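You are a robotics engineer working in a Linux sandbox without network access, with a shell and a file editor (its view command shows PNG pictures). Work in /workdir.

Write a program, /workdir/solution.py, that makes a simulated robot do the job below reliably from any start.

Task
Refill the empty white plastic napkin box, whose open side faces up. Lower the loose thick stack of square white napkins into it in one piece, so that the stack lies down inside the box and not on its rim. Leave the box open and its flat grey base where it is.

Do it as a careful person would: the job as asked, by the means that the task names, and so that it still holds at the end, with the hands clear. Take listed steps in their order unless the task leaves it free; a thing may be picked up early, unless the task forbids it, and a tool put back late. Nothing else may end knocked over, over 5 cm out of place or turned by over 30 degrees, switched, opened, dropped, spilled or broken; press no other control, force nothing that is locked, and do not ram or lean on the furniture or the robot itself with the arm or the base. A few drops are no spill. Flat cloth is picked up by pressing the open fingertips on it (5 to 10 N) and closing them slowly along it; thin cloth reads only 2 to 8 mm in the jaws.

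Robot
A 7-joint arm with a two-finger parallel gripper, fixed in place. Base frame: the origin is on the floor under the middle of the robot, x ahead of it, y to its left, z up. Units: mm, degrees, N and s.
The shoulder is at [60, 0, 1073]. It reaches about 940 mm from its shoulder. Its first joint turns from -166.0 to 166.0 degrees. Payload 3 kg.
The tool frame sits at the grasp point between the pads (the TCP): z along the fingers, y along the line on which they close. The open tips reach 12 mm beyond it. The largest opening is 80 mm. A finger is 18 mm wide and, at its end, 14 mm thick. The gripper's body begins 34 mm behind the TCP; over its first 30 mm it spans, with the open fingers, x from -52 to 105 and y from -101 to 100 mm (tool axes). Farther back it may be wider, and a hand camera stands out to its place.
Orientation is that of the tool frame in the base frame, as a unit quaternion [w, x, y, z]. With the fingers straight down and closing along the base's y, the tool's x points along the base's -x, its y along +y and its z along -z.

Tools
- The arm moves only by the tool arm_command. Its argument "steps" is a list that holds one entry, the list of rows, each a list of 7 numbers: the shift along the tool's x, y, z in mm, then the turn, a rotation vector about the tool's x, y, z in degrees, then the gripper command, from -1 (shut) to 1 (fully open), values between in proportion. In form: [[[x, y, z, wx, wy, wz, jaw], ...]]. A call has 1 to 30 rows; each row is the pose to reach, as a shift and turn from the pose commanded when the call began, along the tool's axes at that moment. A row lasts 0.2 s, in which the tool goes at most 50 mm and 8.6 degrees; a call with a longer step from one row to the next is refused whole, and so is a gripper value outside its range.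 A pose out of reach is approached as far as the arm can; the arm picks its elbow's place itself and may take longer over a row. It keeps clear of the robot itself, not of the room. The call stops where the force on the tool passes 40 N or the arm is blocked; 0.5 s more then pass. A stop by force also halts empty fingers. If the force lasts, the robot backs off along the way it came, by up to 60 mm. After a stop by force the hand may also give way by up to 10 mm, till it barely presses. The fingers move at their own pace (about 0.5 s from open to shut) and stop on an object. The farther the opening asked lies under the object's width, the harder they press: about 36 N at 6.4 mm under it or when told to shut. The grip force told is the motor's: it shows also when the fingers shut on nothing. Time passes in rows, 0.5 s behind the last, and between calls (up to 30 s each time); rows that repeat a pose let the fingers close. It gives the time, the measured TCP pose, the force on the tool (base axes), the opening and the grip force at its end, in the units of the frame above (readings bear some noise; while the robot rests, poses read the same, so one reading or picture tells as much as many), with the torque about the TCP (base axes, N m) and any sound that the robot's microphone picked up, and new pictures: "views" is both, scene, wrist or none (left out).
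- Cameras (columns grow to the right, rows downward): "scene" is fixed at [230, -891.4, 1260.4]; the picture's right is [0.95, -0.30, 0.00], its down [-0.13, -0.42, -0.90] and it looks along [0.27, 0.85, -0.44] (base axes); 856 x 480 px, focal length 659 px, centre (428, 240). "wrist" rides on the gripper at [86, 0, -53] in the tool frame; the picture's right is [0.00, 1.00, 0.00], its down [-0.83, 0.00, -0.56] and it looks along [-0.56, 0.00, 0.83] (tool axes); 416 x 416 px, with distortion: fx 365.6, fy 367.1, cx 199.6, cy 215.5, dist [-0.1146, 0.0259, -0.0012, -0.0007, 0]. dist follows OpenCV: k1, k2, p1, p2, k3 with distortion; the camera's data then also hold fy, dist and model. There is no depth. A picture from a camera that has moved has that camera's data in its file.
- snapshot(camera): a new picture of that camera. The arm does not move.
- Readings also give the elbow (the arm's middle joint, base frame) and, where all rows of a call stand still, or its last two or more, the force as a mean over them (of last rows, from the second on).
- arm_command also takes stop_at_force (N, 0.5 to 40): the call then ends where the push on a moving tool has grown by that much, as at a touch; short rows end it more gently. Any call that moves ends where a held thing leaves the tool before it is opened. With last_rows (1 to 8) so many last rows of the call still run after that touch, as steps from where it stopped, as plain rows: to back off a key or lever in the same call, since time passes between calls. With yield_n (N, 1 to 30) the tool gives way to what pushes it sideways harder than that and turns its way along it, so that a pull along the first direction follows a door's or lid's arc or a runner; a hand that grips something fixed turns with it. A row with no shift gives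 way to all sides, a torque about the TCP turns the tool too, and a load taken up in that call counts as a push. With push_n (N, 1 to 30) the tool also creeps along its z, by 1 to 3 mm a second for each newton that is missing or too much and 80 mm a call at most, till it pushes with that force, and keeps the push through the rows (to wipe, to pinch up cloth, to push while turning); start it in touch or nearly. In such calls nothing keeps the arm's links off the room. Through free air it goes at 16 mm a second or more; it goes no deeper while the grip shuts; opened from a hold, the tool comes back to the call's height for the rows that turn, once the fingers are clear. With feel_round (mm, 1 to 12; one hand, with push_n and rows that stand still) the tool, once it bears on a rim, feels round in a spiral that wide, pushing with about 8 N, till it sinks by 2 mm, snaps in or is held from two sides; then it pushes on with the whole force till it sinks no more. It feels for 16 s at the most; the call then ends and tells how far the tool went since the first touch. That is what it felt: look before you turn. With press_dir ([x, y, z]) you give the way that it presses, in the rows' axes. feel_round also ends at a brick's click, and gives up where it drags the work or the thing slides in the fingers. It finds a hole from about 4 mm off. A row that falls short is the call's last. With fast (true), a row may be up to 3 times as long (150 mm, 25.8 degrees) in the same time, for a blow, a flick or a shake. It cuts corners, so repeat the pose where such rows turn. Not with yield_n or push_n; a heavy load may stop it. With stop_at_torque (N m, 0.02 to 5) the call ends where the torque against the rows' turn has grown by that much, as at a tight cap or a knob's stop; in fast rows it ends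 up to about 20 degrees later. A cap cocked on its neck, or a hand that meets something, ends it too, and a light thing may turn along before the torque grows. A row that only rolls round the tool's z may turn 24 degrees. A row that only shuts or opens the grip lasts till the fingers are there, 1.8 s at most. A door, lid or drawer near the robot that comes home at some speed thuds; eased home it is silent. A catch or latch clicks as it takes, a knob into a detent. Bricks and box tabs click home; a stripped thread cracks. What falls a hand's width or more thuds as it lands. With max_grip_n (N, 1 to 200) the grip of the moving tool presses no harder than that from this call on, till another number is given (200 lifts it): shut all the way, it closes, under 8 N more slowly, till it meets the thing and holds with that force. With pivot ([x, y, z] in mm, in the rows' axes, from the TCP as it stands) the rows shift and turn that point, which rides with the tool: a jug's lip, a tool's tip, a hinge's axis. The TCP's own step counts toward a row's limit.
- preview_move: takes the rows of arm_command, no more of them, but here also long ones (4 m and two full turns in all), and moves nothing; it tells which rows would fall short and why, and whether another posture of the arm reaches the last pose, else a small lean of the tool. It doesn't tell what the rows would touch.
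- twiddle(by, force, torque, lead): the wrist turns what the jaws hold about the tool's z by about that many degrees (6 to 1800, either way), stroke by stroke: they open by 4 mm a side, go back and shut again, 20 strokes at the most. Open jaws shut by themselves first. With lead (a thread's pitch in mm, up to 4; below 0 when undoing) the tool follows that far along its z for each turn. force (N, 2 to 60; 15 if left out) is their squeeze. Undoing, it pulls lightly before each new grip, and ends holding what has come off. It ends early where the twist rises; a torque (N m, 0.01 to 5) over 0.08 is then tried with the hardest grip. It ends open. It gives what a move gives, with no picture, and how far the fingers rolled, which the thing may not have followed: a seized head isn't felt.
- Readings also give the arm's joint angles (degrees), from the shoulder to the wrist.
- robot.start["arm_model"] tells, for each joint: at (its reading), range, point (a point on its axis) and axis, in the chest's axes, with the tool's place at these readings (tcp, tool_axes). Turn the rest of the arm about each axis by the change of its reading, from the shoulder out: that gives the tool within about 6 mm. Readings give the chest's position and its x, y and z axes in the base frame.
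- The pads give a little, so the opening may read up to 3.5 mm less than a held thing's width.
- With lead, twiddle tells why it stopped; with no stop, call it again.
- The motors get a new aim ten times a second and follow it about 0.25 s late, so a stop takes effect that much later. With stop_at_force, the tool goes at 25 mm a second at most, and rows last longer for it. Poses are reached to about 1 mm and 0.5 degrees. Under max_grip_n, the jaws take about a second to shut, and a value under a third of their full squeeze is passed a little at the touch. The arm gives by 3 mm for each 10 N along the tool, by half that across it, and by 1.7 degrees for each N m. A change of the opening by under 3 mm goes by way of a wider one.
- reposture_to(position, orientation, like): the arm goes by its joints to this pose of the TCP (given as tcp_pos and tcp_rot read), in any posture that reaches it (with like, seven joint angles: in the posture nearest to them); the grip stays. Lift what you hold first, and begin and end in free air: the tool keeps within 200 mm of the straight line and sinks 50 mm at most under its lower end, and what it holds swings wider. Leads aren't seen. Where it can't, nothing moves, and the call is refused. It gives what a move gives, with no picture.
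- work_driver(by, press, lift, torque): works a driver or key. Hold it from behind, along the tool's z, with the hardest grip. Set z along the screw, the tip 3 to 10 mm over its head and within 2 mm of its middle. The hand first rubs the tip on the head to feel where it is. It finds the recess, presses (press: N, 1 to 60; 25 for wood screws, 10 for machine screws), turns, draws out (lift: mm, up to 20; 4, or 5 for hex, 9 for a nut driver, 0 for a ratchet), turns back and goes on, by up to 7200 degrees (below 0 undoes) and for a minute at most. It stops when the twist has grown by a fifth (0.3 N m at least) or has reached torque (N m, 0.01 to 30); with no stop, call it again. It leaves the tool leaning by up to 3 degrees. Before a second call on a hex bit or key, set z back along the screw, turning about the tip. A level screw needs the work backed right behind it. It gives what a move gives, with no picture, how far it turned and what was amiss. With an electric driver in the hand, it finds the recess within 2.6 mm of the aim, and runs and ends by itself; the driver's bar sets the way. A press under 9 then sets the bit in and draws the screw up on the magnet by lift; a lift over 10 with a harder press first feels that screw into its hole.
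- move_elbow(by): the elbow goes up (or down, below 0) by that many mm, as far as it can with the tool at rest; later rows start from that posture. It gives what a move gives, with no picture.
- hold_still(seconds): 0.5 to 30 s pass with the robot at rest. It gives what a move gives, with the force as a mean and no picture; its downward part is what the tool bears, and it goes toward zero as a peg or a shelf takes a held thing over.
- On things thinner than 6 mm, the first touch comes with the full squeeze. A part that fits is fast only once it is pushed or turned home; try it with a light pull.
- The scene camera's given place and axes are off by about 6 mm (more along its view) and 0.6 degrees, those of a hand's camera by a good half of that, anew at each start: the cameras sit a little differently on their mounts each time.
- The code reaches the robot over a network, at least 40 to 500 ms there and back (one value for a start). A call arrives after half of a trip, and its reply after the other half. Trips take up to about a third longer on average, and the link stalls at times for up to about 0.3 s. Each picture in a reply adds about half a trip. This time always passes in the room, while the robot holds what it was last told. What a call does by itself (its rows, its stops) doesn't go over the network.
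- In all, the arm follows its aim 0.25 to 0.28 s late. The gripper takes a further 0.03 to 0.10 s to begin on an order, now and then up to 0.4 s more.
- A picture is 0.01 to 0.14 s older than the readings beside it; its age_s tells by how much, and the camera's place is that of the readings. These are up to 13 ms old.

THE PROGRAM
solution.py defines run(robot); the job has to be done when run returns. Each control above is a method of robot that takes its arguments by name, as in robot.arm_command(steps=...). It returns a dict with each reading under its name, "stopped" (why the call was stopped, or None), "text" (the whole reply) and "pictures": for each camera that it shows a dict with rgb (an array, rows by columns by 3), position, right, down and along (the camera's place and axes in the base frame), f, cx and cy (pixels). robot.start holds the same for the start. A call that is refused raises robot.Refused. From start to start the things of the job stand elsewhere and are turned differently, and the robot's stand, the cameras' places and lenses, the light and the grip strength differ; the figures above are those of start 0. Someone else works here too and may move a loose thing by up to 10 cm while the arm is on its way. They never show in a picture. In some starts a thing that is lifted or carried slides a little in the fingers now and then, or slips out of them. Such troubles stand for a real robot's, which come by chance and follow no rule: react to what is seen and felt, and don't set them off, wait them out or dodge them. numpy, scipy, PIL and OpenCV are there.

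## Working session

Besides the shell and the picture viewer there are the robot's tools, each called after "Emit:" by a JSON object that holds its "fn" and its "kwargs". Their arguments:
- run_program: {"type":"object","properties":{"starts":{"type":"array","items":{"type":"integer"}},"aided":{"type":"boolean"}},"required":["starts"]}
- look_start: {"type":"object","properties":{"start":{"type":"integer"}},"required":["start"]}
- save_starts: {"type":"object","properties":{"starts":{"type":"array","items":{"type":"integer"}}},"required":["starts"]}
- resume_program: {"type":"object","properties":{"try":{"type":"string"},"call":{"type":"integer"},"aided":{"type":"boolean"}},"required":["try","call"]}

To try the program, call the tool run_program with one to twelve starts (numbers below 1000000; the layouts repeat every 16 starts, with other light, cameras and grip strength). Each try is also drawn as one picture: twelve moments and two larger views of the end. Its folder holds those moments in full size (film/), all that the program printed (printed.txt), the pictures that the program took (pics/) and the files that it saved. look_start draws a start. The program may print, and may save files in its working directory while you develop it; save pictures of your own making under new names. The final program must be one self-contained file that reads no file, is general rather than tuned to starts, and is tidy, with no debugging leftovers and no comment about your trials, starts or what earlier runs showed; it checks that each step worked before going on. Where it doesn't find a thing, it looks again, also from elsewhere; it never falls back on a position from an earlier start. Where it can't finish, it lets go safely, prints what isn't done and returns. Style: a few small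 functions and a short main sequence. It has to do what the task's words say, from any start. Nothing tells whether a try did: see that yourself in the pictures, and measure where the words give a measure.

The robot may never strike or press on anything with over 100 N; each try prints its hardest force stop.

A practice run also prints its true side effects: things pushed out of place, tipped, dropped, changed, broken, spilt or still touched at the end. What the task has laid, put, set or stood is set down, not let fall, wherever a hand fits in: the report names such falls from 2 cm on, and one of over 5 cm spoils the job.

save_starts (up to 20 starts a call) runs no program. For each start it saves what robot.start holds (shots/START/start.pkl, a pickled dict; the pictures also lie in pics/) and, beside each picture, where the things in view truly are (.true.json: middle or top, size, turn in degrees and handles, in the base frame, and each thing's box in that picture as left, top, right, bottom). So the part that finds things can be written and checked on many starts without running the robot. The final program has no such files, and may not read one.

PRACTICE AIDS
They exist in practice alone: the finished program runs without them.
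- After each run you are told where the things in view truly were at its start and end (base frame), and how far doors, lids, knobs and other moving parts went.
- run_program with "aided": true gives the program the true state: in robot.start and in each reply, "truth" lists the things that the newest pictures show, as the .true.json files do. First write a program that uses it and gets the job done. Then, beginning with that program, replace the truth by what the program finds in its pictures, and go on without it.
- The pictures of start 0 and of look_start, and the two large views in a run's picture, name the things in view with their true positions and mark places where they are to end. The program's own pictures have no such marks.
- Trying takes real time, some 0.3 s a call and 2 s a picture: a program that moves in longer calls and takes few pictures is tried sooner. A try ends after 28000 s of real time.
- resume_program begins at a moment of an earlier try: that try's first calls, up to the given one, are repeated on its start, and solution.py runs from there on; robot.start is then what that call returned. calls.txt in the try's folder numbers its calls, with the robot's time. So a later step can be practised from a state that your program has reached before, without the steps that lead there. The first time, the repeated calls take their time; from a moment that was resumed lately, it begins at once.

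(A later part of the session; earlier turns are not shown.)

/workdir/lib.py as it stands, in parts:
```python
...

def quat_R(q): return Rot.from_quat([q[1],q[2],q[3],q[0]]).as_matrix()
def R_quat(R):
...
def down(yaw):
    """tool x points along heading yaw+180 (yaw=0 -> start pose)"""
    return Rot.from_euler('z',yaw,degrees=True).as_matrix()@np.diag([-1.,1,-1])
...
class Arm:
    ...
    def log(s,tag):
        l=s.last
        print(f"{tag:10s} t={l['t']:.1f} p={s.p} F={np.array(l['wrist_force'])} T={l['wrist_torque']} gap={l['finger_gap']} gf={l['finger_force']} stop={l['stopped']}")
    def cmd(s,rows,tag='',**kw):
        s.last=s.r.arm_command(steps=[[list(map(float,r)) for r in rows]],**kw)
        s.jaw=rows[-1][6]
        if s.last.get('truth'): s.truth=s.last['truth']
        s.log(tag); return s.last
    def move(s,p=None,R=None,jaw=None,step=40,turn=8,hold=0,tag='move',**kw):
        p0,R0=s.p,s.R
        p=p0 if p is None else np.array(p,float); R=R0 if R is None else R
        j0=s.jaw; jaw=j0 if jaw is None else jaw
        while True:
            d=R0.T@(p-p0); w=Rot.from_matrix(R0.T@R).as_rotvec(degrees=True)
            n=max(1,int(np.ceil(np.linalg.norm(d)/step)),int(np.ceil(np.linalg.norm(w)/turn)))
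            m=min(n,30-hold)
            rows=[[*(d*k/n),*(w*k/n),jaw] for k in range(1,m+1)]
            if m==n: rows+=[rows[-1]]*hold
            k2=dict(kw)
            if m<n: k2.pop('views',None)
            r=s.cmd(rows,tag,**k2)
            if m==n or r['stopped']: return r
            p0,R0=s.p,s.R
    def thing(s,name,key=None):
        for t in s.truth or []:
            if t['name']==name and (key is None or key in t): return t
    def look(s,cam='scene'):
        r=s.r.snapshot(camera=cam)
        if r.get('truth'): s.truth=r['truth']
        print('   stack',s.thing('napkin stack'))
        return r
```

View /workdir/runs/002_start0/film.png

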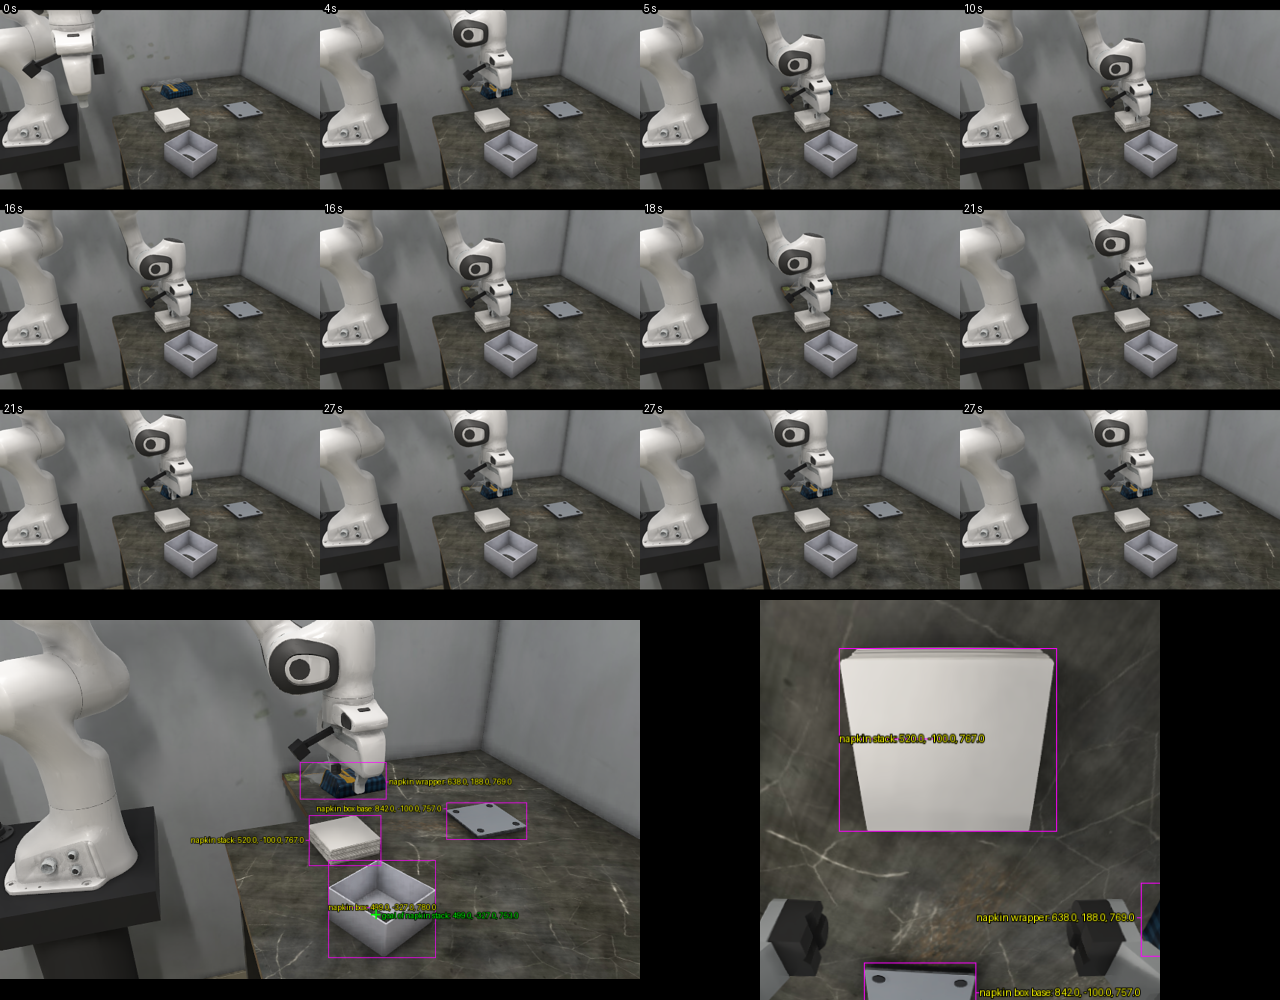

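```bash
cd /workdir; ls -R runs/002_start0 | head -80; cat runs/002_start0/calls.txt | cut -c1-200
```

```text
runs/002_start0:
calls.txt
film
film.png
pics
printed.txt
solution.py

runs/002_start0/film:
00_0s.png
01_4s.png
02_5s.png
03_10s.png
04_16s.png
05_16s.png
06_18s.png
07_21s.png
08_21s.png
09_27s.png
10_27s.png
11_27s.png

runs/002_start0/pics:
000_scene.json
000_scene.png
000_wrist.json
000_wrist.png
001_scene.json
001_scene.png
001_wrist.json
001_wrist.png
002_scene.json
002_scene.png
002_wrist.json
002_wrist.png
004_scene.json
004_scene.png
005_scene.json
005_scene.png
005_wrist.json
005_wrist.png
006_scene.json
006_scene.png
006_wrist.json
006_wrist.png
007_scene.json
007_scene.png
008_scene.json
008_scene.png
008_wrist.json
008_wrist.png
009_scene.json
009_scene.png
009_wrist.json
009_wrist.png
010_scene.json
010_scene.png
011_scene.json
011_scene.png
011_wrist.json
011_wrist.png
013_scene.json
013_scene.png
013_wrist.json
013_wrist.png
014_scene.json
014_scene.png
1 3.6 s arm_command
2 4.9 s arm_command
3 6.9 s arm_command
4 7.1 s snapshot
5 9.8 s arm_command
6 15.5 s arm_command
7 15.8 s snapshot
8 18.4 s arm_command
9 20.8 s arm_command
10 21.0 s snapshot
11 23.5 s arm_command
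12 25.4 s arm_command
13 26.7 s arm_command
14 26.9 s snapshot
```

```bash
cd /workdir; cat > mont.py <<'EOF'
import sys,glob,cv2,numpy as np,json,os
# usage: mont.py rundir cam [first last] [crop x0 y0 x1 y1] 
def mont(files,out,crop=None,scale=1,cols=4):
    ims=[]
    for f in files:
        im=cv2.imread(f)
        if crop: im=im[crop[1]:crop[3],crop[0]:crop[2]]
        im=cv2.resize(im,None,fx=scale,fy=scale,interpolation=cv2.INTER_CUBIC if scale>1 else cv2.INTER_AREA)
        cv2.putText(im,os.path.basename(f)[:-4],(4,16),0,.5,(0,255,255),1); ims.append(im)
    while len(ims)%cols: ims.append(np.zeros_like(ims[0]))
    cv2.imwrite(out,np.vstack([np.hstack(ims[i:i+cols]) for i in range(0,len(ims),cols)]))
if __name__=='__main__':
    import argparse
    ap=argparse.ArgumentParser(); ap.add_argument('run'); ap.add_argument('cam'); ap.add_argument('-r',nargs=2,type=int,default=[0,999]); ap.add_argument('-c',nargs=4,type=int); ap.add_argument('-s',type=float,default=1); ap.add_argument('-n',type=int,default=4); ap.add_argument('-o',default='/tmp/m.png')
    a=ap.parse_args()
    d=glob.glob(f'/workdir/runs/{a.run}*')[0]
    fs=[f for f in sorted(glob.glob(f'{d}/pics/*_{a.cam}.png')) if a.r[0]<=int(os.path.basename(f)[:3])<=a.r[1]]
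    mont(fs,a.o,a.c,a.s,a.n)
EOF
python3 mont.py 002 wrist -r 1 9 -n 3
```

```text
(no output)
```

View /tmp/m.png

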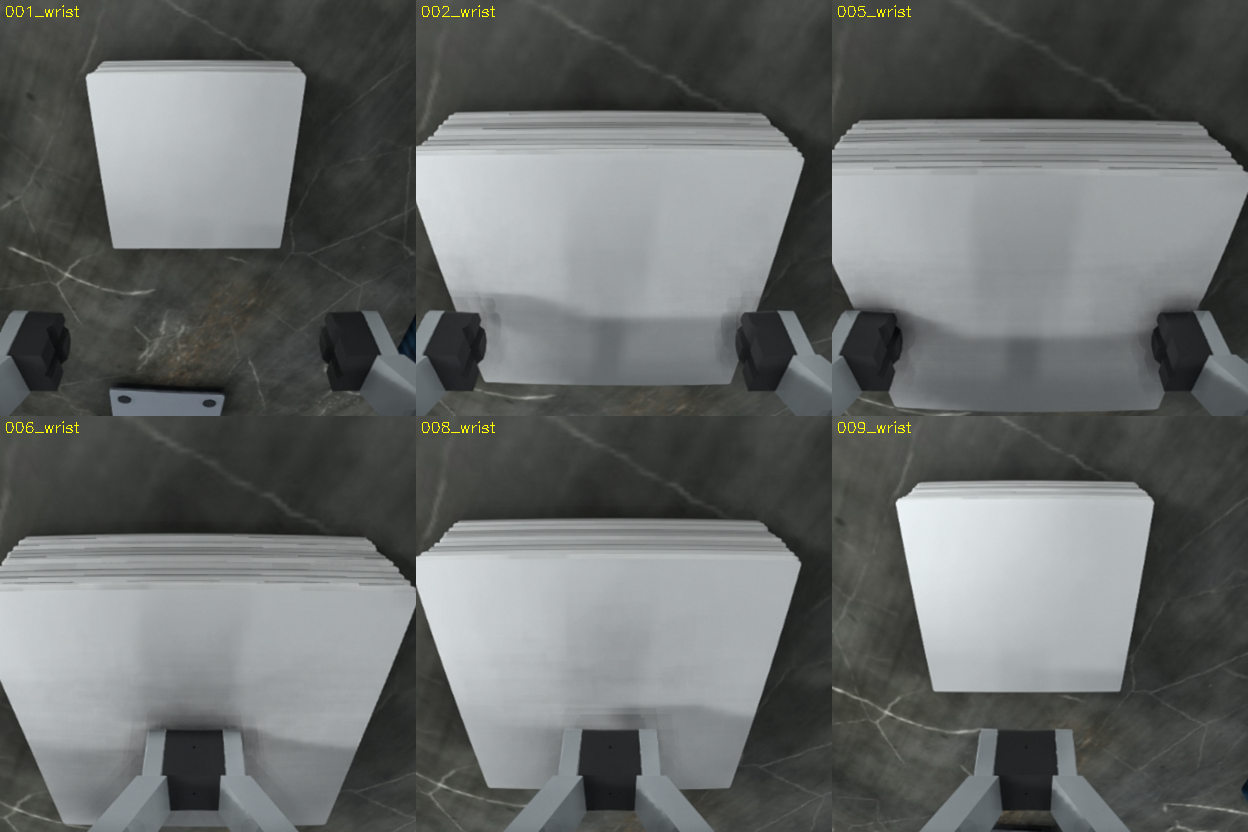

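```bash
cd /workdir; cat > solution.py <<'EOF'
import sys; sys.path.insert(0,'/workdir')
from lib import *
def frame(a):
    st=a.thing('napkin stack'); c=np.array(st['centre']); k=np.array(st['corners'])
    e=k[0]-k[3]; yaw=np.degrees(np.arctan2(e[1],e[0])); yaw=(yaw+45)%90-45
    return c,yaw
def run(robot):
    a=Arm(robot)
    c,yaw=frame(a)
    R=down(yaw)
    a.move([c[0],c[1],900],R,jaw=0.5)
    a.move([c[0],c[1],800],R)
    for f in (2,5,10,20,30):
        r=a.cmd([[0,0,0,0,0,0,.5]]*12,'push',push_n=f,views='both' if f==30 else 'none')
    r=a.cmd([[0,0,0,0,0,0,.5-1.5*k/20] for k in range(1,21)]+[[0,0,0,0,0,0,-1]]*3,'pinch',push_n=30,views='both')
    a.look()
    a.move(a.p+[0,0,30],step=4,views='both')
    a.move(jaw=1,hold=3)
    a.move(a.p+[0,0,60],step=20)
    a.look()
    # corner grip
    c,yaw=frame(a)
    R=down(yaw+45); u=R[:,0]
    g=c+u*38
    a.move([g[0],g[1],830],R,views='both')
    a.move([g[0],g[1],766],R,step=5,views='both',stop_at_force=5)
    a.move(jaw=-1,hold=8,max_grip_n=10,views='both')
    a.look()
    a.move(a.p+[0,0,30],step=4,views='both')
    a.look()
    a.move(a.p+[0,0,-30],step=4,views='both')
    a.move(jaw=1,hold=3)
    a.move(a.p+[0,0,100],views='both')
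    a.look()
EOF
sed -i "s/        k2=dict(kw)/        k2={k:v for k,v in kw.items() if v!='none'}/" lib.py
```

```text
(no output)
```

Emit:
{"fn": "run_program", "kwargs": {"starts": [0], "aided": true}}

```text
start 0: the program ran to its end; ended at 56 s after 23 calls; force stops 1, the hardest at 50 N; side effects: none; picture: runs/003_start0/film.png
truly, at the start (base frame, mm): napkin stack middle [520.0, -100.0, 767.0]; napkin box top [499.0, -327.0, 753.0], turned -65.0 degrees; napkin box middle [499.0, -327.0, 780.0], turned -65.0 degrees
truly, at the end (base frame, mm): napkin stack middle [503.0, -91.0, 767.0]; napkin box top [499.0, -327.0, 753.0], turned -65.0 degrees; napkin box middle [499.0, -327.0, 780.0], turned -65.0 degrees; napkin box base middle [842.0, -100.0, 757.0], turned -88.0 degrees; napkin wrapper middle [638.0, 188.0, 769.0]
 stack {'name': 'napkin stack', 'centre': [520.0, -100.0, 767.0], 'corners': [[576.0, -146.0, 752.0], [565.0, -44.0, 753.0], [465.0, -55.0, 754.0], [475.0, -157.0, 753.0]], 'top_z': 786.0}
move       t=31.9 p=[519.9 -99.1 799. ] F=[-0.7 -0.1  0.6] T=[0.02, -0.01, 0.03] gap=0.0 gf=0.1 stop=stopped in row 7: the held thing left the tool; the commanded pose is now the measured one
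move       t=33.8 p=[519.8 -99.1 798.9] F=[-0.1  0.1 -0.3] T=[-0.02, -0.01, -0.03] gap=79.9 gf=0.1 stop=None
move       t=35.0 p=[518.3 -99.7 856.6] F=[ 0.2 -0.2 -0.6] T=[0.02, 0.02, -0.01] gap=79.9 gf=0.1 stop=None
   stack {'name': 'napkin stack', 'centre': [519.0, -100.0, 767.0], 'corners': [[576.0, -145.0, 783.0], [563.0, -43.0, 772.0], [462.0, -55.0, 763.0], [473.0, -158.0, 784.0]], 'top_z': 784.0}
move       t=37.0 p=[ 496.6 -128.3  832.4] F=[0.6 0.1 0. ] T=[-0.02, 0.01, -0.07] gap=79.9 gf=0.0 stop=None
move       t=39.9 p=[ 497.2 -129.5  793.7] F=[-1.3 -0.2  3.6] T=[0.04, 0.01, 0.01] gap=79.9 gf=0.0 stop=stopped in row 10: the force on the tool changed by as much as was asked; the commanded pose now lies on the row's line, as far along as the tool got
move       t=47.2 p=[ 497.3 -128.5  794.9] F=[-1.2  0.   4.7] T=[-0.03, 0.0, 0.01] gap=0.1 gf=11.4 stop=None
   stack {'name': 'napkin stack', 'centre': [519.0, -100.0, 767.0], 'corners': [[576.0, -146.0, 783.0], [564.0, -43.0, 772.0], [462.0, -56.0, 763.0], [474.0, -158.0, 784.0]], 'top_z': 784.0}
move       t=48.8 p=[ 497.5 -128.9  801. ] F=[ 0.1 -0.8  0.3] T=[-0.01, 0.01, 0.01] gap=0.1 gf=11.7 stop=stopped in row 4: the held thing left the tool; the commanded pose is now the measured one
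   stack {'name': 'napkin stack', 'centre': [519.0, -101.0, 767.0], 'corners': [[576.0, -145.0, 783.0], [563.0, -43.0, 772.0], [462.0, -56.0, 763.0], [474.0, -159.0, 784.0]], 'top_z': 784.0}
move       t=51.2 p=[ 499.6 -130.8  794.9] F=[-0.8  1.1  5.5] T=[0.02, -0.02, 0.02] gap=0.1 gf=11.6 stop=stopped in row 8: the force on the tool passed its limit at 50 N (the readings are from after the stop); the commanded pose is now the measured one
move       t=54.5 p=[ 499.6 -129.8  795.3] F=[ 0.9 -0.3  1.6] T=[0.03, 0.02, 0.04] gap=79.8 gf=0.0 stop=None
move       t=55.7 p=[ 500.4 -131.9  890.6] F=[ 0.5 -0.8 -0.6] T=[-0.01, 0.02, -0.01] gap=79.9 gf=0.0 stop=None
   stack {'name': 'napkin stack', 'centre': [503.0, -91.0, 767.0], 'corners': [[555.0, -142.0, 783.0], [553.0, -39.0, 772.0], [451.0, -40.0, 762.0], [451.0, -144.0, 784.0]], 'top_z': 784.0}
```

```bash
cd /workdir; head -14 runs/003_start0/printed.txt | cut -c1-260; python3 mont.py 003 wrist -r 1 99 -n 4 -s 0.8
```

```text
move       t=2.9 p=[518.8 -99.6 898.7] F=[ 0.4  0.1 -0.3] T=[0.03, -0.02, 0.01] gap=60.1 gf=0.0 stop=None
move       t=4.2 p=[518.6 -98.7 802. ] F=[0.  0.5 0.2] T=[0.01, 0.03, 0.02] gap=60.1 gf=0.1 stop=None
push       t=7.2 p=[519.  -98.6 795.6] F=[-1.2 -0.2  3. ] T=[-0.01, 0.03, -0.02] gap=60.1 gf=0.1 stop=None
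push       t=10.2 p=[519.2 -98.7 795.1] F=[-2.2  0.9  5.2] T=[-0.06, 0.04, 0.03] gap=60.1 gf=0.1 stop=None
push       t=13.2 p=[519.6 -99.  794.4] F=[-3.5 -0.3 10.2] T=[-0.04, 0.04, 0.02] gap=60.1 gf=0.1 stop=None
push       t=16.3 p=[520.1 -99.  793.5] F=[-4.8  0.1 20.6] T=[-0.06, 0.05, 0.0] gap=60.0 gf=0.5 stop=None
push       t=19.3 p=[520.4 -99.5 792.4] F=[-7.8  2.  30.3] T=[0.02, 0.1, -0.04] gap=60.0 gf=0.8 stop=None
pinch      t=29.6 p=[522.  -99.7 792.2] F=[-2.2  0.5 30.2] T=[0.0, 0.09, 0.03] gap=0.9 gf=10.4 stop=None
   stack {'name': 'napkin stack', 'centre': [520.0, -100.0, 767.0], 'corners': [[576.0, -146.0, 752.0], [565.0, -44.0, 753.0], [465.0, -55.0, 754.0], [475.0, -157.0, 753.0]], 'top_z': 786.0}
move       t=31.9 p=[519.9 -99.1 799. ] F=[-0.7 -0.1  0.6] T=[0.02, -0.01, 0.03] gap=0.0 gf=0.1 stop=stopped in row 7: the held thing left the tool; the commanded pose is now the measured one
move       t=33.8 p=[519.8 -99.1 798.9] F=[-0.1  0.1 -0.3] T=[-0.02, -0.01, -0.03] gap=79.9 gf=0.1 stop=None
move       t=35.0 p=[518.3 -99.7 856.6] F=[ 0.2 -0.2 -0.6] T=[0.02, 0.02, -0.01] gap=79.9 gf=0.1 stop=None
   stack {'name': 'napkin stack', 'centre': [519.0, -100.0, 767.0], 'corners': [[576.0, -145.0, 783.0], [563.0, -43.0, 772.0], [462.0, -55.0, 763.0], [473.0, -158.0, 784.0]], 'top_z': 784.0}
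move       t=37.0 p=[ 496.6 -128.3  832.4] F=[0.6 0.1 0. ] T=[-0.02, 0.01, -0.07] gap=79.9 gf=0.0 stop=None
```

View /tmp/m.png

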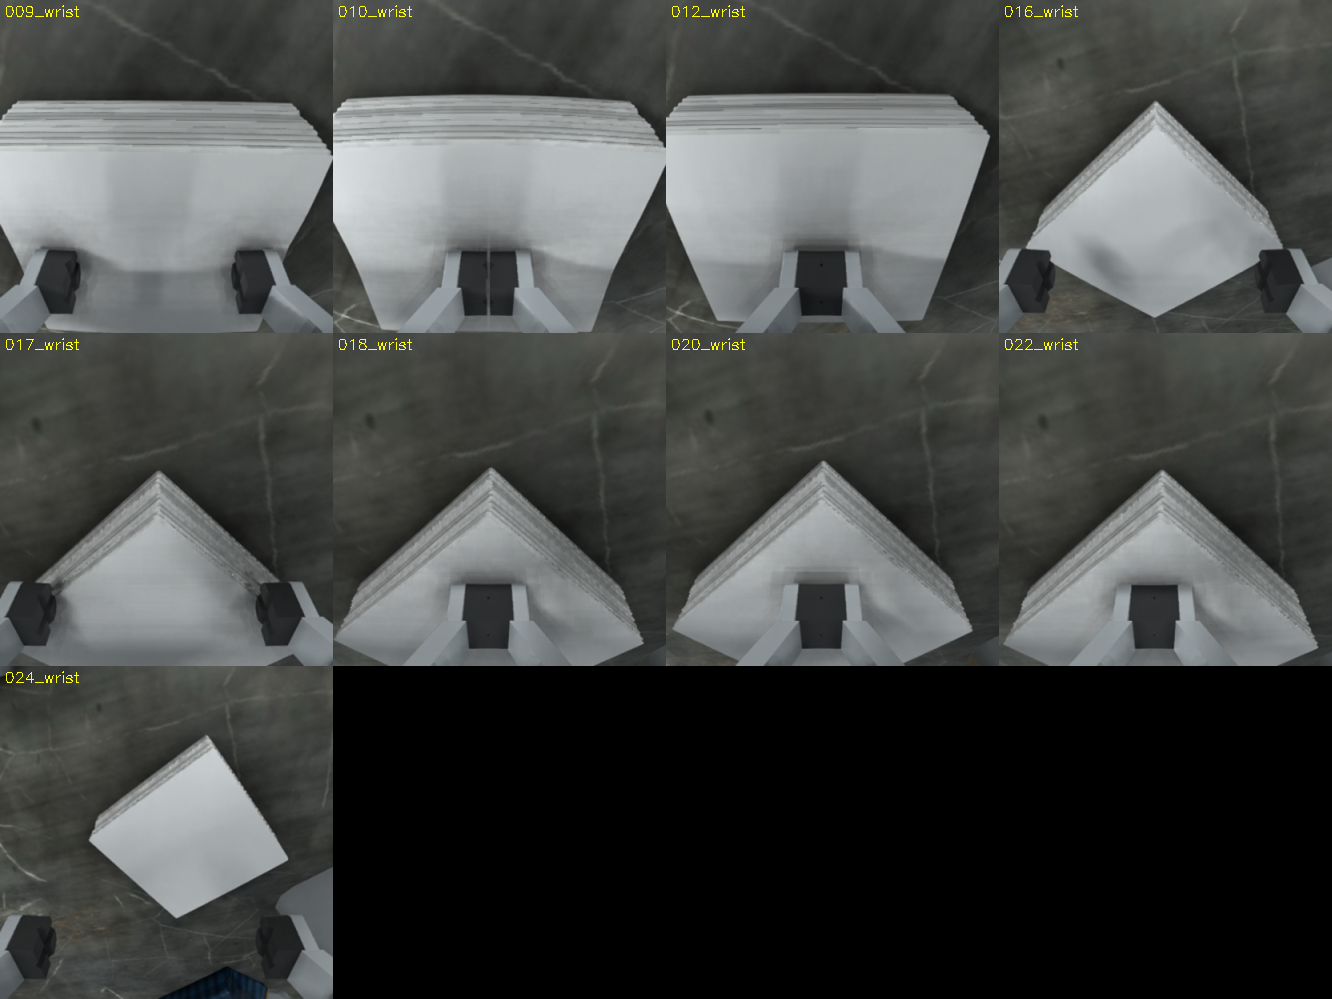

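```bash
cd /workdir; cat > solution.py <<'EOF'
import sys; sys.path.insert(0,'/workdir')
from lib import *
def frame(a):
    st=a.thing('napkin stack'); c=np.array(st['centre']); k=np.array(st['corners'])
    e=k[0]-k[3]; yaw=np.degrees(np.arctan2(e[1],e[0])); yaw=(yaw+45)%90-45
    return c,yaw
def run(robot):
    a=Arm(robot)
    for f in (6,15,200):
        c,yaw=frame(a)
        R=down(yaw+45); u=R[:,0]
        g=c+u*47
        a.move([g[0],g[1],830],R)
        a.move([g[0],g[1],805],R)
        a.move([g[0],g[1],770],R,step=5,stop_at_force=5)
        a.move(jaw=-1,hold=8,max_grip_n=f,views='both')
        a.look()
        a.move(a.p+[0,0,40],step=4,views='both')
        a.look()
        print(robot.hold_still(seconds=3)['text'][:220])
        a.look()
        a.move(a.p*[1,1,0]+[0,0,771],step=4,stop_at_force=4)
        a.move(jaw=1,hold=3)
        a.move(a.p+[0,0,100],views='wrist')
        a.look()
EOF
```

```text
(no output)
```

Emit:
{"fn": "run_program", "kwargs": {"starts": [0], "aided": true}}

```text
start 0: the program ran to its end; ended at 65 s after 39 calls; force stops 0; side effects: none; picture: runs/004_start0/film.png
truly, at the start (base frame, mm): napkin stack middle [520.0, -100.0, 767.0]; napkin box top [499.0, -327.0, 753.0], turned -65.0 degrees; napkin box middle [499.0, -327.0, 780.0], turned -65.0 degrees
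truly, at the end (base frame, mm): napkin stack middle [558.0, -44.0, 767.0]; napkin box top [499.0, -327.0, 753.0], turned -65.0 degrees; napkin box middle [499.0, -327.0, 780.0], turned -65.0 degrees; napkin wrapper middle [638.0, 188.0, 769.0]; napkin box base middle [842.0, -100.0, 757.0], turned -88.0 degrees
795.0], [490.0, -140.0, 802.0]], 'top_z': 834.0}
move       t=41.5 p=[ 500.5 -125.9  785.7] F=[-1.1  0.9 -0.1] T=[-0.04, 0.02, 0.02] gap=26.5 gf=0.1 stop=stopped in row 8: the held thing left the tool; the commanded pose is now the measured one
move       t=43.7 p=[ 500.2 -126.6  785.9] F=[ 0.6  0.3 -0.6] T=[0.0, -0.03, 0.02] gap=79.9 gf=0.0 stop=None
move       t=45.0 p=[ 502.1 -124.7  885.2] F=[-0.4  1.4 -1. ] T=[0.01, -0.02, -0.02] gap=79.9 gf=0.1 stop=None
   stack {'name': 'napkin stack', 'centre': [545.0, -67.0, 767.0], 'corners': [[603.0, -111.0, 783.0], [587.0, -9.0, 772.0], [487.0, -24.0, 763.0], [501.0, -127.0, 784.0]], 'top_z': 784.0}
move       t=46.3 p=[ 517.9 -107.9  830.1] F=[ 0.1  1.  -0.6] T=[-0.01, -0.02, -0.01] gap=79.9 gf=0.0 stop=None
move       t=47.2 p=[ 517.  -104.6  805.4] F=[ 0.8 -0.4 -0.5] T=[0.03, 0.02, 0.0] gap=79.9 gf=0.0 stop=None
move       t=49.4 p=[ 515.5 -103.9  770.9] F=[ 0.6 -0.2  0.2] T=[0.01, 0.0, 0.04] gap=79.9 gf=0.1 stop=None
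move       t=52.4 p=[ 515.5 -103.9  770.8] F=[ 1.  -1.   1.6] T=[0.02, -0.02, 0.02] gap=10.4 gf=36.7 stop=None
   stack {'name': 'napkin stack', 'centre': [556.0, -45.0, 767.0], 'corners': [[615.0, -88.0, 783.0], [597.0, 14.0, 772.0], [497.0, -4.0, 763.0], [514.0, -105.0, 783.0]], 'top_z': 785.0}
move       t=55.4 p=[ 516.  -103.   810.6] F=[ 0.5  0.4 -1.1] T=[-0.05, 0.02, 0.03] gap=9.9 gf=35.9 stop=None
   stack {'name': 'napkin stack', 'centre': [558.0, -45.0, 804.0], 'corners': [[616.0, -89.0, 789.0], [600.0, 14.0, 815.0], [499.0, -3.0, 809.0], [515.0, -104.0, 823.0]], 'top_z': 825.0}
t: 59.3
tcp_pos: [516.2, -103.0, 810.7]
tcp_rot: [0.002, -0.456, 0.89, -0.003]
wrist_force: [-0.3, 0.0, 0.2]
mean force: [0.03, 0.11, -0.37]
wrist_torque: [0.04, -0.01, -0.01]
finger_gap: 9.9
finger_force: 36.2
joint ang
   stack {'name': 'napkin stack', 'centre': [558.0, -45.0, 804.0], 'corners': [[616.0, -89.0, 789.0], [600.0, 14.0, 815.0], [499.0, -3.0, 809.0], [515.0, -104.0, 823.0]], 'top_z': 825.0}
move       t=62.1 p=[ 515.2 -103.7  771.3] F=[-0.2 -0.8  0.6] T=[0.0, 0.0, -0.02] gap=9.9 gf=36.2 stop=None
move       t=63.9 p=[ 515.1 -103.7  771.3] F=[-0.4  0.6 -0.4] T=[0.01, 0.01, -0.04] gap=80.1 gf=0.0 stop=None
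move       t=65.2 p=[ 515.6 -103.4  871.7] F=[-1.1 -0.4 -0.7] T=[0.02, -0.03, 0.04] gap=80.1 gf=0.0 stop=None
   stack {'name': 'napkin stack', 'centre': [558.0, -44.0, 767.0], 'corners': [[617.0, -87.0, 783.0], [600.0, 15.0, 772.0], [499.0, -2.0, 763.0], [515.0, -105.0, 784.0]], 'top_z': 784.0}
```

```bash
cd /workdir; grep -E "^move|stack|mean" runs/004_start0/printed.txt | cut -c1-200; python3 mont.py 004 wrist -r 1 99 -n 3 -s 0.8
```

```text
move       t=2.7 p=[ 489.1 -136.4  828. ] F=[ 0.4  0.1 -0.3] T=[0.03, -0.03, 0.01] gap=80.0 gf=0.1 stop=None
move       t=3.6 p=[ 491.7 -137.3  805.6] F=[-0.6  0.1  0.7] T=[0.0, 0.0, 0.02] gap=80.0 gf=0.0 stop=None
move       t=5.8 p=[ 491.8 -137.2  771.7] F=[ 0.4 -0.7 -0.1] T=[0.02, 0.01, 0.02] gap=80.0 gf=0.0 stop=None
move       t=10.4 p=[ 491.3 -137.1  771.8] F=[ 0.2 -0.4 -0.9] T=[0.03, 0.0, -0.02] gap=49.9 gf=4.7 stop=None
   stack {'name': 'napkin stack', 'centre': [525.0, -95.0, 767.0], 'corners': [[581.0, -140.0, 783.0], [569.0, -38.0, 772.0], [468.0, -50.0, 763.0], [479.0, -152.0, 784.0]], 'top_z': 784.0}
move       t=13.3 p=[ 491.3 -137.7  812.7] F=[-0.2  0.3  0.4] T=[-0.01, 0.01, 0.01] gap=47.6 gf=5.4 stop=None
   stack {'name': 'napkin stack', 'centre': [524.0, -95.0, 791.0], 'corners': [[584.0, -137.0, 805.0], [569.0, -39.0, 779.0], [469.0, -50.0, 796.0], [480.0, -152.0, 803.0]], 'top_z': 834.0}
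mean force: [0.06, -0.08, -0.23]
   stack {'name': 'napkin stack', 'centre': [524.0, -95.0, 791.0], 'corners': [[584.0, -137.0, 805.0], [569.0, -39.0, 779.0], [469.0, -50.0, 796.0], [480.0, -152.0, 803.0]], 'top_z': 834.0}
move       t=20.2 p=[ 491.1 -137.6  777.3] F=[-0.4 -0.5  0.1] T=[0.0, -0.02, -0.01] gap=37.4 gf=0.5 stop=stopped in row 11: the held thing left the tool; the commanded pose is now the measured one
move       t=22.0 p=[ 491.3 -137.5  777.4] F=[-0.2  0.8  0.4] T=[-0.01, -0.03, 0.03] gap=79.7 gf=0.1 stop=None
move       t=23.2 p=[ 491.6 -137.4  876.4] F=[ 0.6 -0.3 -0.4] T=[0.0, -0.02, 0.01] gap=79.7 gf=0.1 stop=None
   stack {'name': 'napkin stack', 'centre': [530.0, -88.0, 767.0], 'corners': [[587.0, -132.0, 783.0], [574.0, -30.0, 772.0], [472.0, -43.0, 763.0], [485.0, -146.0, 784.0]], 'top_z': 784.0}
move       t=24.5 p=[ 501.8 -125.   832.7] F=[ 1.3 -0.3 -0.1] T=[0.01, -0.02, -0.01] gap=79.7 gf=0.1 stop=None
move       t=25.4 p=[ 501.6 -125.1  804.9] F=[-0.2 -0.8 -0.4] T=[0.0, -0.02, 0.04] gap=79.7 gf=0.1 stop=None
move       t=27.4 p=[ 500.9 -125.8  769.5] F=[ 0.7 -0.4 -0.1] T=[-0.03, -0.01, 0.02] gap=79.7 gf=0.1 stop=None
move       t=31.9 p=[ 501.  -125.7  769.1] F=[ 0.6 -0.2 -0.3] T=[0.01, 0.01, -0.03] gap=45.9 gf=13.0 stop=None
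   stack {'name': 'napkin stack', 'centre': [533.0, -83.0, 767.0], 'corners': [[590.0, -128.0, 783.0], [577.0, -25.0, 772.0], [476.0, -40.0, 773.0], [489.0, -141.0, 784.0]], 'top_z': 785.0}
move       t=35.3 p=[ 500.3 -126.1  809.2] F=[-0.5 -0.5 -0.1] T=[-0.02, 0.01, 0.02] gap=42.4 gf=12.9 stop=None
   stack {'name': 'napkin stack', 'centre': [533.0, -83.0, 790.0], 'corners': [[593.0, -124.0, 804.0], [577.0, -25.0, 779.0], [476.0, -39.0, 795.0], [490.0, -140.0, 802.0]], 'top_z': 834.0}
mean force: [-0.09, 0.04, -0.33]
   stack {'name': 'napkin stack', 'centre': [533.0, -83.0, 790.0], 'corners': [[593.0, -124.0, 804.0], [577.0, -25.0, 779.0], [476.0, -39.0, 795.0], [490.0, -140.0, 802.0]], 'top_z': 834.0}
move       t=41.5 p=[ 500.5 -125.9  785.7] F=[-1.1  0.9 -0.1] T=[-0.04, 0.02, 0.02] gap=26.5 gf=0.1 stop=stopped in row 8: the held thing left the tool; the commanded pose is now the measured one
move       t=43.7 p=[ 500.2 -126.6  785.9] F=[ 0.6  0.3 -0.6] T=[0.0, -0.03, 0.02] gap=79.9 gf=0.0 stop=None
move       t=45.0 p=[ 502.1 -124.7  885.2] F=[-0.4  1.4 -1. ] T=[0.01, -0.02, -0.02] gap=79.9 gf=0.1 stop=None
   stack {'name': 'napkin stack', 'centre': [545.0, -67.0, 767.0], 'corners': [[603.0, -111.0, 783.0], [587.0, -9.0, 772.0], [487.0, -24.0, 763.0], [501.0, -127.0, 784.0]], 'top_z': 784.0}
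move       t=46.3 p=[ 517.9 -107.9  830.1] F=[ 0.1  1.  -0.6] T=[-0.01, -0.02, -0.01] gap=79.9 gf=0.0 stop=None
move       t=47.2 p=[ 517.  -104.6  805.4] F=[ 0.8 -0.4 -0.5] T=[0.03, 0.02, 0.0] gap=79.9 gf=0.0 stop=None
move       t=49.4 p=[ 515.5 -103.9  770.9] F=[ 0.6 -0.2  0.2] T=[0.01, 0.0, 0.04] gap=79.9 gf=0.1 stop=None
move       t=52.4 p=[ 515.5 -103.9  770.8] F=[ 1.  -1.   1.6] T=[0.02, -0.02, 0.02] gap=10.4 gf=36.7 stop=None
   stack {'name': 'napkin stack', 'centre': [556.0, -45.0, 767.0], 'corners': [[615.0, -88.0, 783.0], [597.0, 14.0, 772.0], [497.0, -4.0, 763.0], [514.0, -105.0, 783.0]], 'top_z': 785.0}
move       t=55.4 p=[ 516.  -103.   810.6] F=[ 0.5  0.4 -1.1] T=[-0.05, 0.02, 0.03] gap=9.9 gf=35.9 stop=None
   stack {'name': 'napkin stack', 'centre': [558.0, -45.0, 804.0], 'corners': [[616.0, -89.0, 789.0], [600.0, 14.0, 815.0], [499.0, -3.0, 809.0], [515.0, -104.0, 823.0]], 'top_z': 825.0}
mean force: [0.03, 0.11, -0.37]
   stack {'name': 'napkin stack', 'centre': [558.0, -45.0, 804.0], 'corners': [[616.0, -89.0, 789.0], [600.0, 14.0, 815.0], [499.0, -3.0, 809.0], [515.0, -104.0, 823.0]], 'top_z': 825.0}
move       t=62.1 p=[ 515.2 -103.7  771.3] F=[-0.2 -0.8  0.6] T=[0.0, 0.0, -0.02] gap=9.9 gf=36.2 stop=None
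move       t=63.9 p=[ 515.1 -103.7  771.3] F=[-0.4  0.6 -0.4] T=[0.01, 0.01, -0.04] gap=80.1 gf=0.0 stop=None
move       t=65.2 p=[ 515.6 -103.4  871.7] F=[-1.1 -0.4 -0.7] T=[0.02, -0.03, 0.04] gap=80.1 gf=0.0 stop=None
   stack {'name': 'napkin stack', 'centre': [558.0, -44.0, 767.0], 'corners': [[617.0, -87.0, 783.0], [600.0, 15.0, 772.0], [499.0, -2.0, 763.0], [515.0, -105.0, 784.0]], 'top_z': 784.0}
```

View /tmp/m.png

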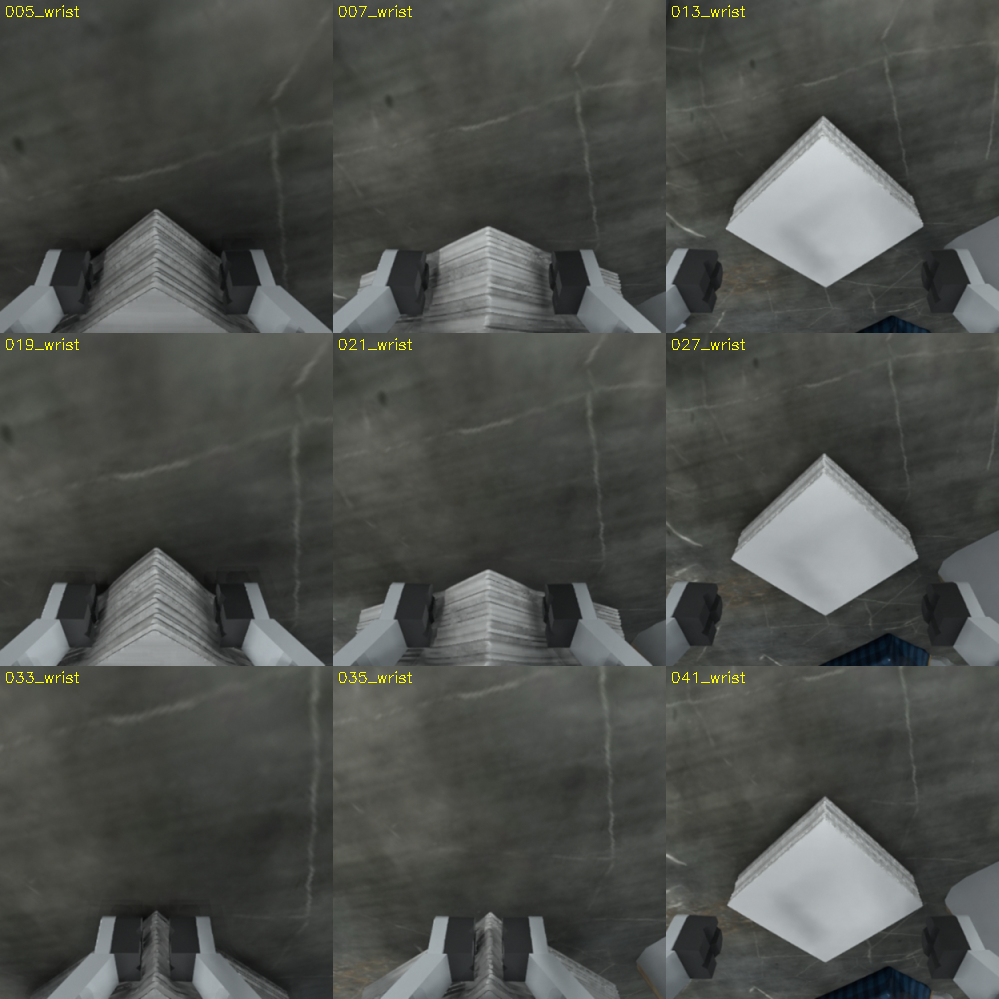

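```bash
cd /workdir; python3 mont.py 004 scene -r 5 38 -n 5 -s 1.6 -c 380 190 560 350
```

```text
(no output)
```

View /tmp/m.png

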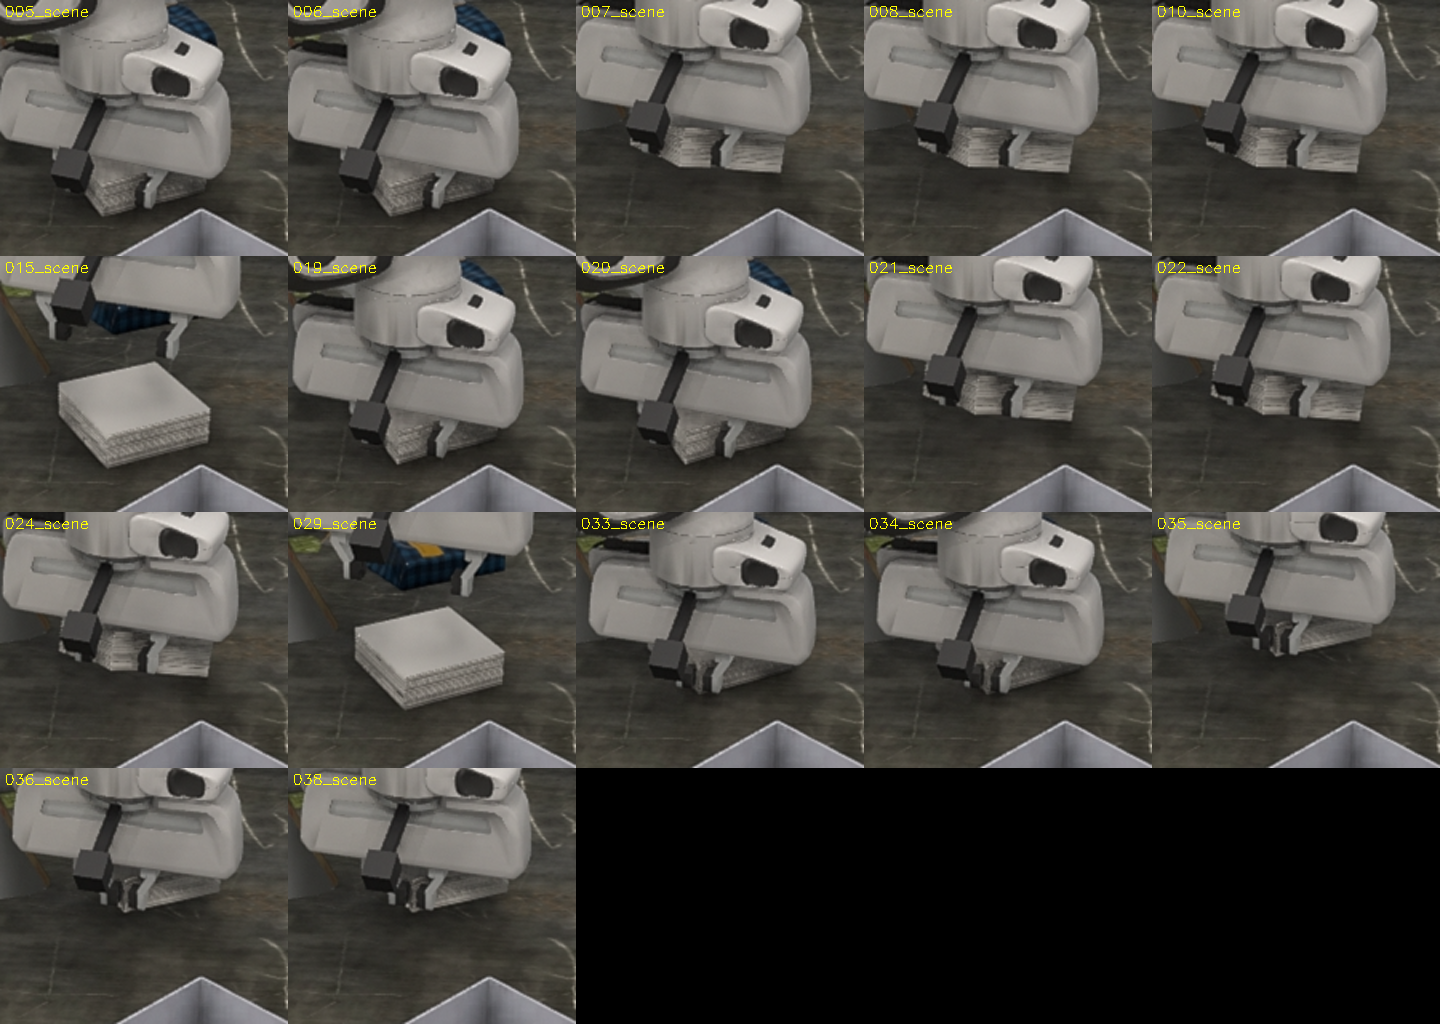

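```bash
cd /workdir; cat >> lib.py <<'EOF'

def true_frame(a):
    st=a.thing('napkin stack'); c=np.array(st['centre']); k=np.array(st['corners'])[:,:2]
    e=k-np.roll(k,1,0); ang=np.arctan2(e[:,1],e[:,0])
    yaw=np.degrees(np.angle(np.exp(4j*ang).sum())/4)
    return c,yaw
def wrap90(x): return (x+45)%90-45
EOF
sed -i "s/        print('   stack',s.thing('napkin stack'))/        if VERB[0]: print('   stack',s.thing('napkin stack'))/; s/        l=s.last$/        l=s.last\n        if not VERB[0] and not l['stopped']: return/; s/^def quat_R/VERB=[True]\ndef quat_R/" lib.py
cat > solution.py <<'EOF'
import sys; sys.path.insert(0,'/workdir')
from lib import *
VERB[0]=False
def rel(a,head):
    a.look(); c,yaw=true_frame(a); R=down(head); d=R.T@(c-a.p)
    return f"gap={a.last['finger_gap']:5.1f} gf={a.last['finger_force']:4.1f} c_in_tool={d} dyaw={wrap90(yaw+45-head):5.1f} top={a.thing('napkin stack')['top_z']-a.p[2]:.0f}"
def trial(a,d0,z,f,side):
    a.look(); c,yaw=true_frame(a)
    head=yaw+45*side
    R=down(head); u=R[:,0]
    g=c+u*d0
    a.move([g[0],g[1],830],R)
    a.move([g[0],g[1],805],R)
    a.move([g[0],g[1],z],R,step=10)
    a.move(jaw=-1,hold=10,max_grip_n=f,views='wrist')
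    print(f'd0={d0} z={z} f={f}\n   closed',rel(a,head))
    p=a.p
    r=a.move(p+[0,0,45],step=6,hold=5)
    print('   lifted',rel(a,head))
    if not r['stopped']:
        r=a.move([520,-100,a.p[2]]+u*70*[1,1,0],step=10,views='wrist')
        print('   moved ',rel(a,head))
    a.move(a.p*[1,1,0]+[0,0,z+3],step=6)
    a.move(jaw=1,hold=3)
    a.move(a.p*[1,1,0]+[0,0,830])
def run(robot):
    a=Arm(robot)
    for z in (772,782):
      for d0,f in ((47,20),(47,30),(58,10),(58,20),(58,30),(58,200),(65,15),(65,200)):
        trial(a,d0,z,f,1)
EOF
```

```text
(no output)
```

Emit:
{"fn": "run_program", "kwargs": {"starts": [0], "aided": true}}

```text
start 0: the program ran to its end; ended at 285 s after 208 calls; force stops 0; side effects: none; picture: runs/005_start0/film.png
truly, at the start (base frame, mm): napkin stack middle [520.0, -100.0, 767.0]; napkin box top [499.0, -327.0, 753.0], turned -65.0 degrees; napkin box middle [499.0, -327.0, 780.0], turned -65.0 degrees
truly, at the end (base frame, mm): napkin stack middle [519.0, -102.0, 767.0]; napkin box top [499.0, -327.0, 753.0], turned -65.0 degrees; napkin box middle [499.0, -327.0, 780.0], turned -65.0 degrees; napkin box base middle [842.0, -100.0, 757.0], turned -88.0 degrees
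ved  gap=  9.8 gf=35.8 c_in_tool=[-70.6   0.3   9.3] dyaw=  0.2 top=13
d0=65 z=772 f=15
   closed gap= 12.6 gf=12.7 c_in_tool=[-71.8   0.7   7.7] dyaw=  0.8 top=10
   lifted gap= 12.6 gf=12.3 c_in_tool=[-71.2  -0.1  12.3] dyaw= -0.4 top=10
   moved  gap= 12.6 gf=12.5 c_in_tool=[-71.5  -0.7  12.1] dyaw= -0.3 top=10
d0=65 z=772 f=200
   closed gap= 23.8 gf=36.1 c_in_tool=[-61.8   0.5   6.2] dyaw=  0.6 top=11
   lifted gap= 23.8 gf=35.9 c_in_tool=[-62.5   0.4   5.8] dyaw=  0.7 top=11
   moved  gap= 23.8 gf=35.9 c_in_tool=[-62.1   0.4   6.3] dyaw=  0.4 top=11
d0=47 z=782 f=20
   closed gap= 41.9 gf=16.7 c_in_tool=[-53.4   0.4  15.3] dyaw=  0.3 top=3
   lifted gap= 40.7 gf=17.8 c_in_tool=[-53.5   0.7  19.5] dyaw=  0.8 top=2
   moved  gap= 40.7 gf=18.3 c_in_tool=[-53.8   0.5  18.9] dyaw=  0.8 top=3
d0=47 z=782 f=30
   closed gap= 24.2 gf=25.8 c_in_tool=[-61.9   1.   13.8] dyaw=  1.2 top=4
   lifted gap= 24.1 gf=26.1 c_in_tool=[-61.2   1.   17.9] dyaw=  1.1 top=3
   moved  gap= 24.1 gf=25.6 c_in_tool=[-61.5   1.4  17.6] dyaw=  0.8 top=3
d0=58 z=782 f=10
   closed gap= 30.7 gf= 7.0 c_in_tool=[-62.3   0.8  15. ] dyaw=  0.2 top=3
   lifted gap= 29.1 gf= 6.6 c_in_tool=[-56.7   0.7  36.6] dyaw=  1.9 top=8
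   moved  gap= 29.1 gf= 6.4 c_in_tool=[-57.1   0.2  36.3] dyaw=  2.1 top=9
d0=58 z=782 f=20
   closed gap= 26.2 gf=18.2 c_in_tool=[-62.2   0.4  14.9] dyaw=  0.3 top=3
   lifted gap= 26.2 gf=18.0 c_in_tool=[-61.7   0.7  17.2] dyaw=  0.4 top=3
   moved  gap= 26.2 gf=18.4 c_in_tool=[-62.3   0.8  17.4] dyaw=  0.3 top=4
d0=58 z=782 f=30
   closed gap= 24.2 gf=26.9 c_in_tool=[-62.2   1.1  13.7] dyaw=  0.6 top=4
   lifted gap= 24.2 gf=26.2 c_in_tool=[-61.9   1.5  17.2] dyaw=  0.7 top=5
   moved  gap= 24.2 gf=26.8 c_in_tool=[-61.1   1.6  16.9] dyaw=  0.5 top=4
d0=58 z=782 f=200
   closed gap= 20.5 gf=33.5 c_in_tool=[-62.1   1.1  16.7] dyaw=  0.3 top=2
   lifted gap= 20.5 gf=33.5 c_in_tool=[-61.7   0.6  17.9] dyaw=  0.3 top=2
   moved  gap= 20.5 gf=33.0 c_in_tool=[-61.1   1.2  18.7] dyaw=  0.5 top=2
d0=65 z=782 f=15
   closed gap= 23.4 gf=12.6 c_in_tool=[-65.1   1.3  13.8] dyaw=  1.4 top=3
   lifted gap= 21.6 gf=12.2 c_in_tool=[-59.6   0.5  35.3] dyaw=  2.8 top=8
   moved  gap= 21.6 gf=12.4 c_in_tool=[-60.2   1.5  35.1] dyaw=  3.1 top=8
d0=65 z=782 f=200
   closed gap= 16.9 gf=36.0 c_in_tool=[-64.9  -0.4  15.1] dyaw= -0.5 top=3
   lifted gap= 15.7 gf=36.4 c_in_tool=[-58.9  -0.7  34.7] dyaw= -1.2 top=6
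   moved  gap= 15.6 gf=36.7 c_in_tool=[-59.5  -0.2  34.8] dyaw= -1.2 top=6
```

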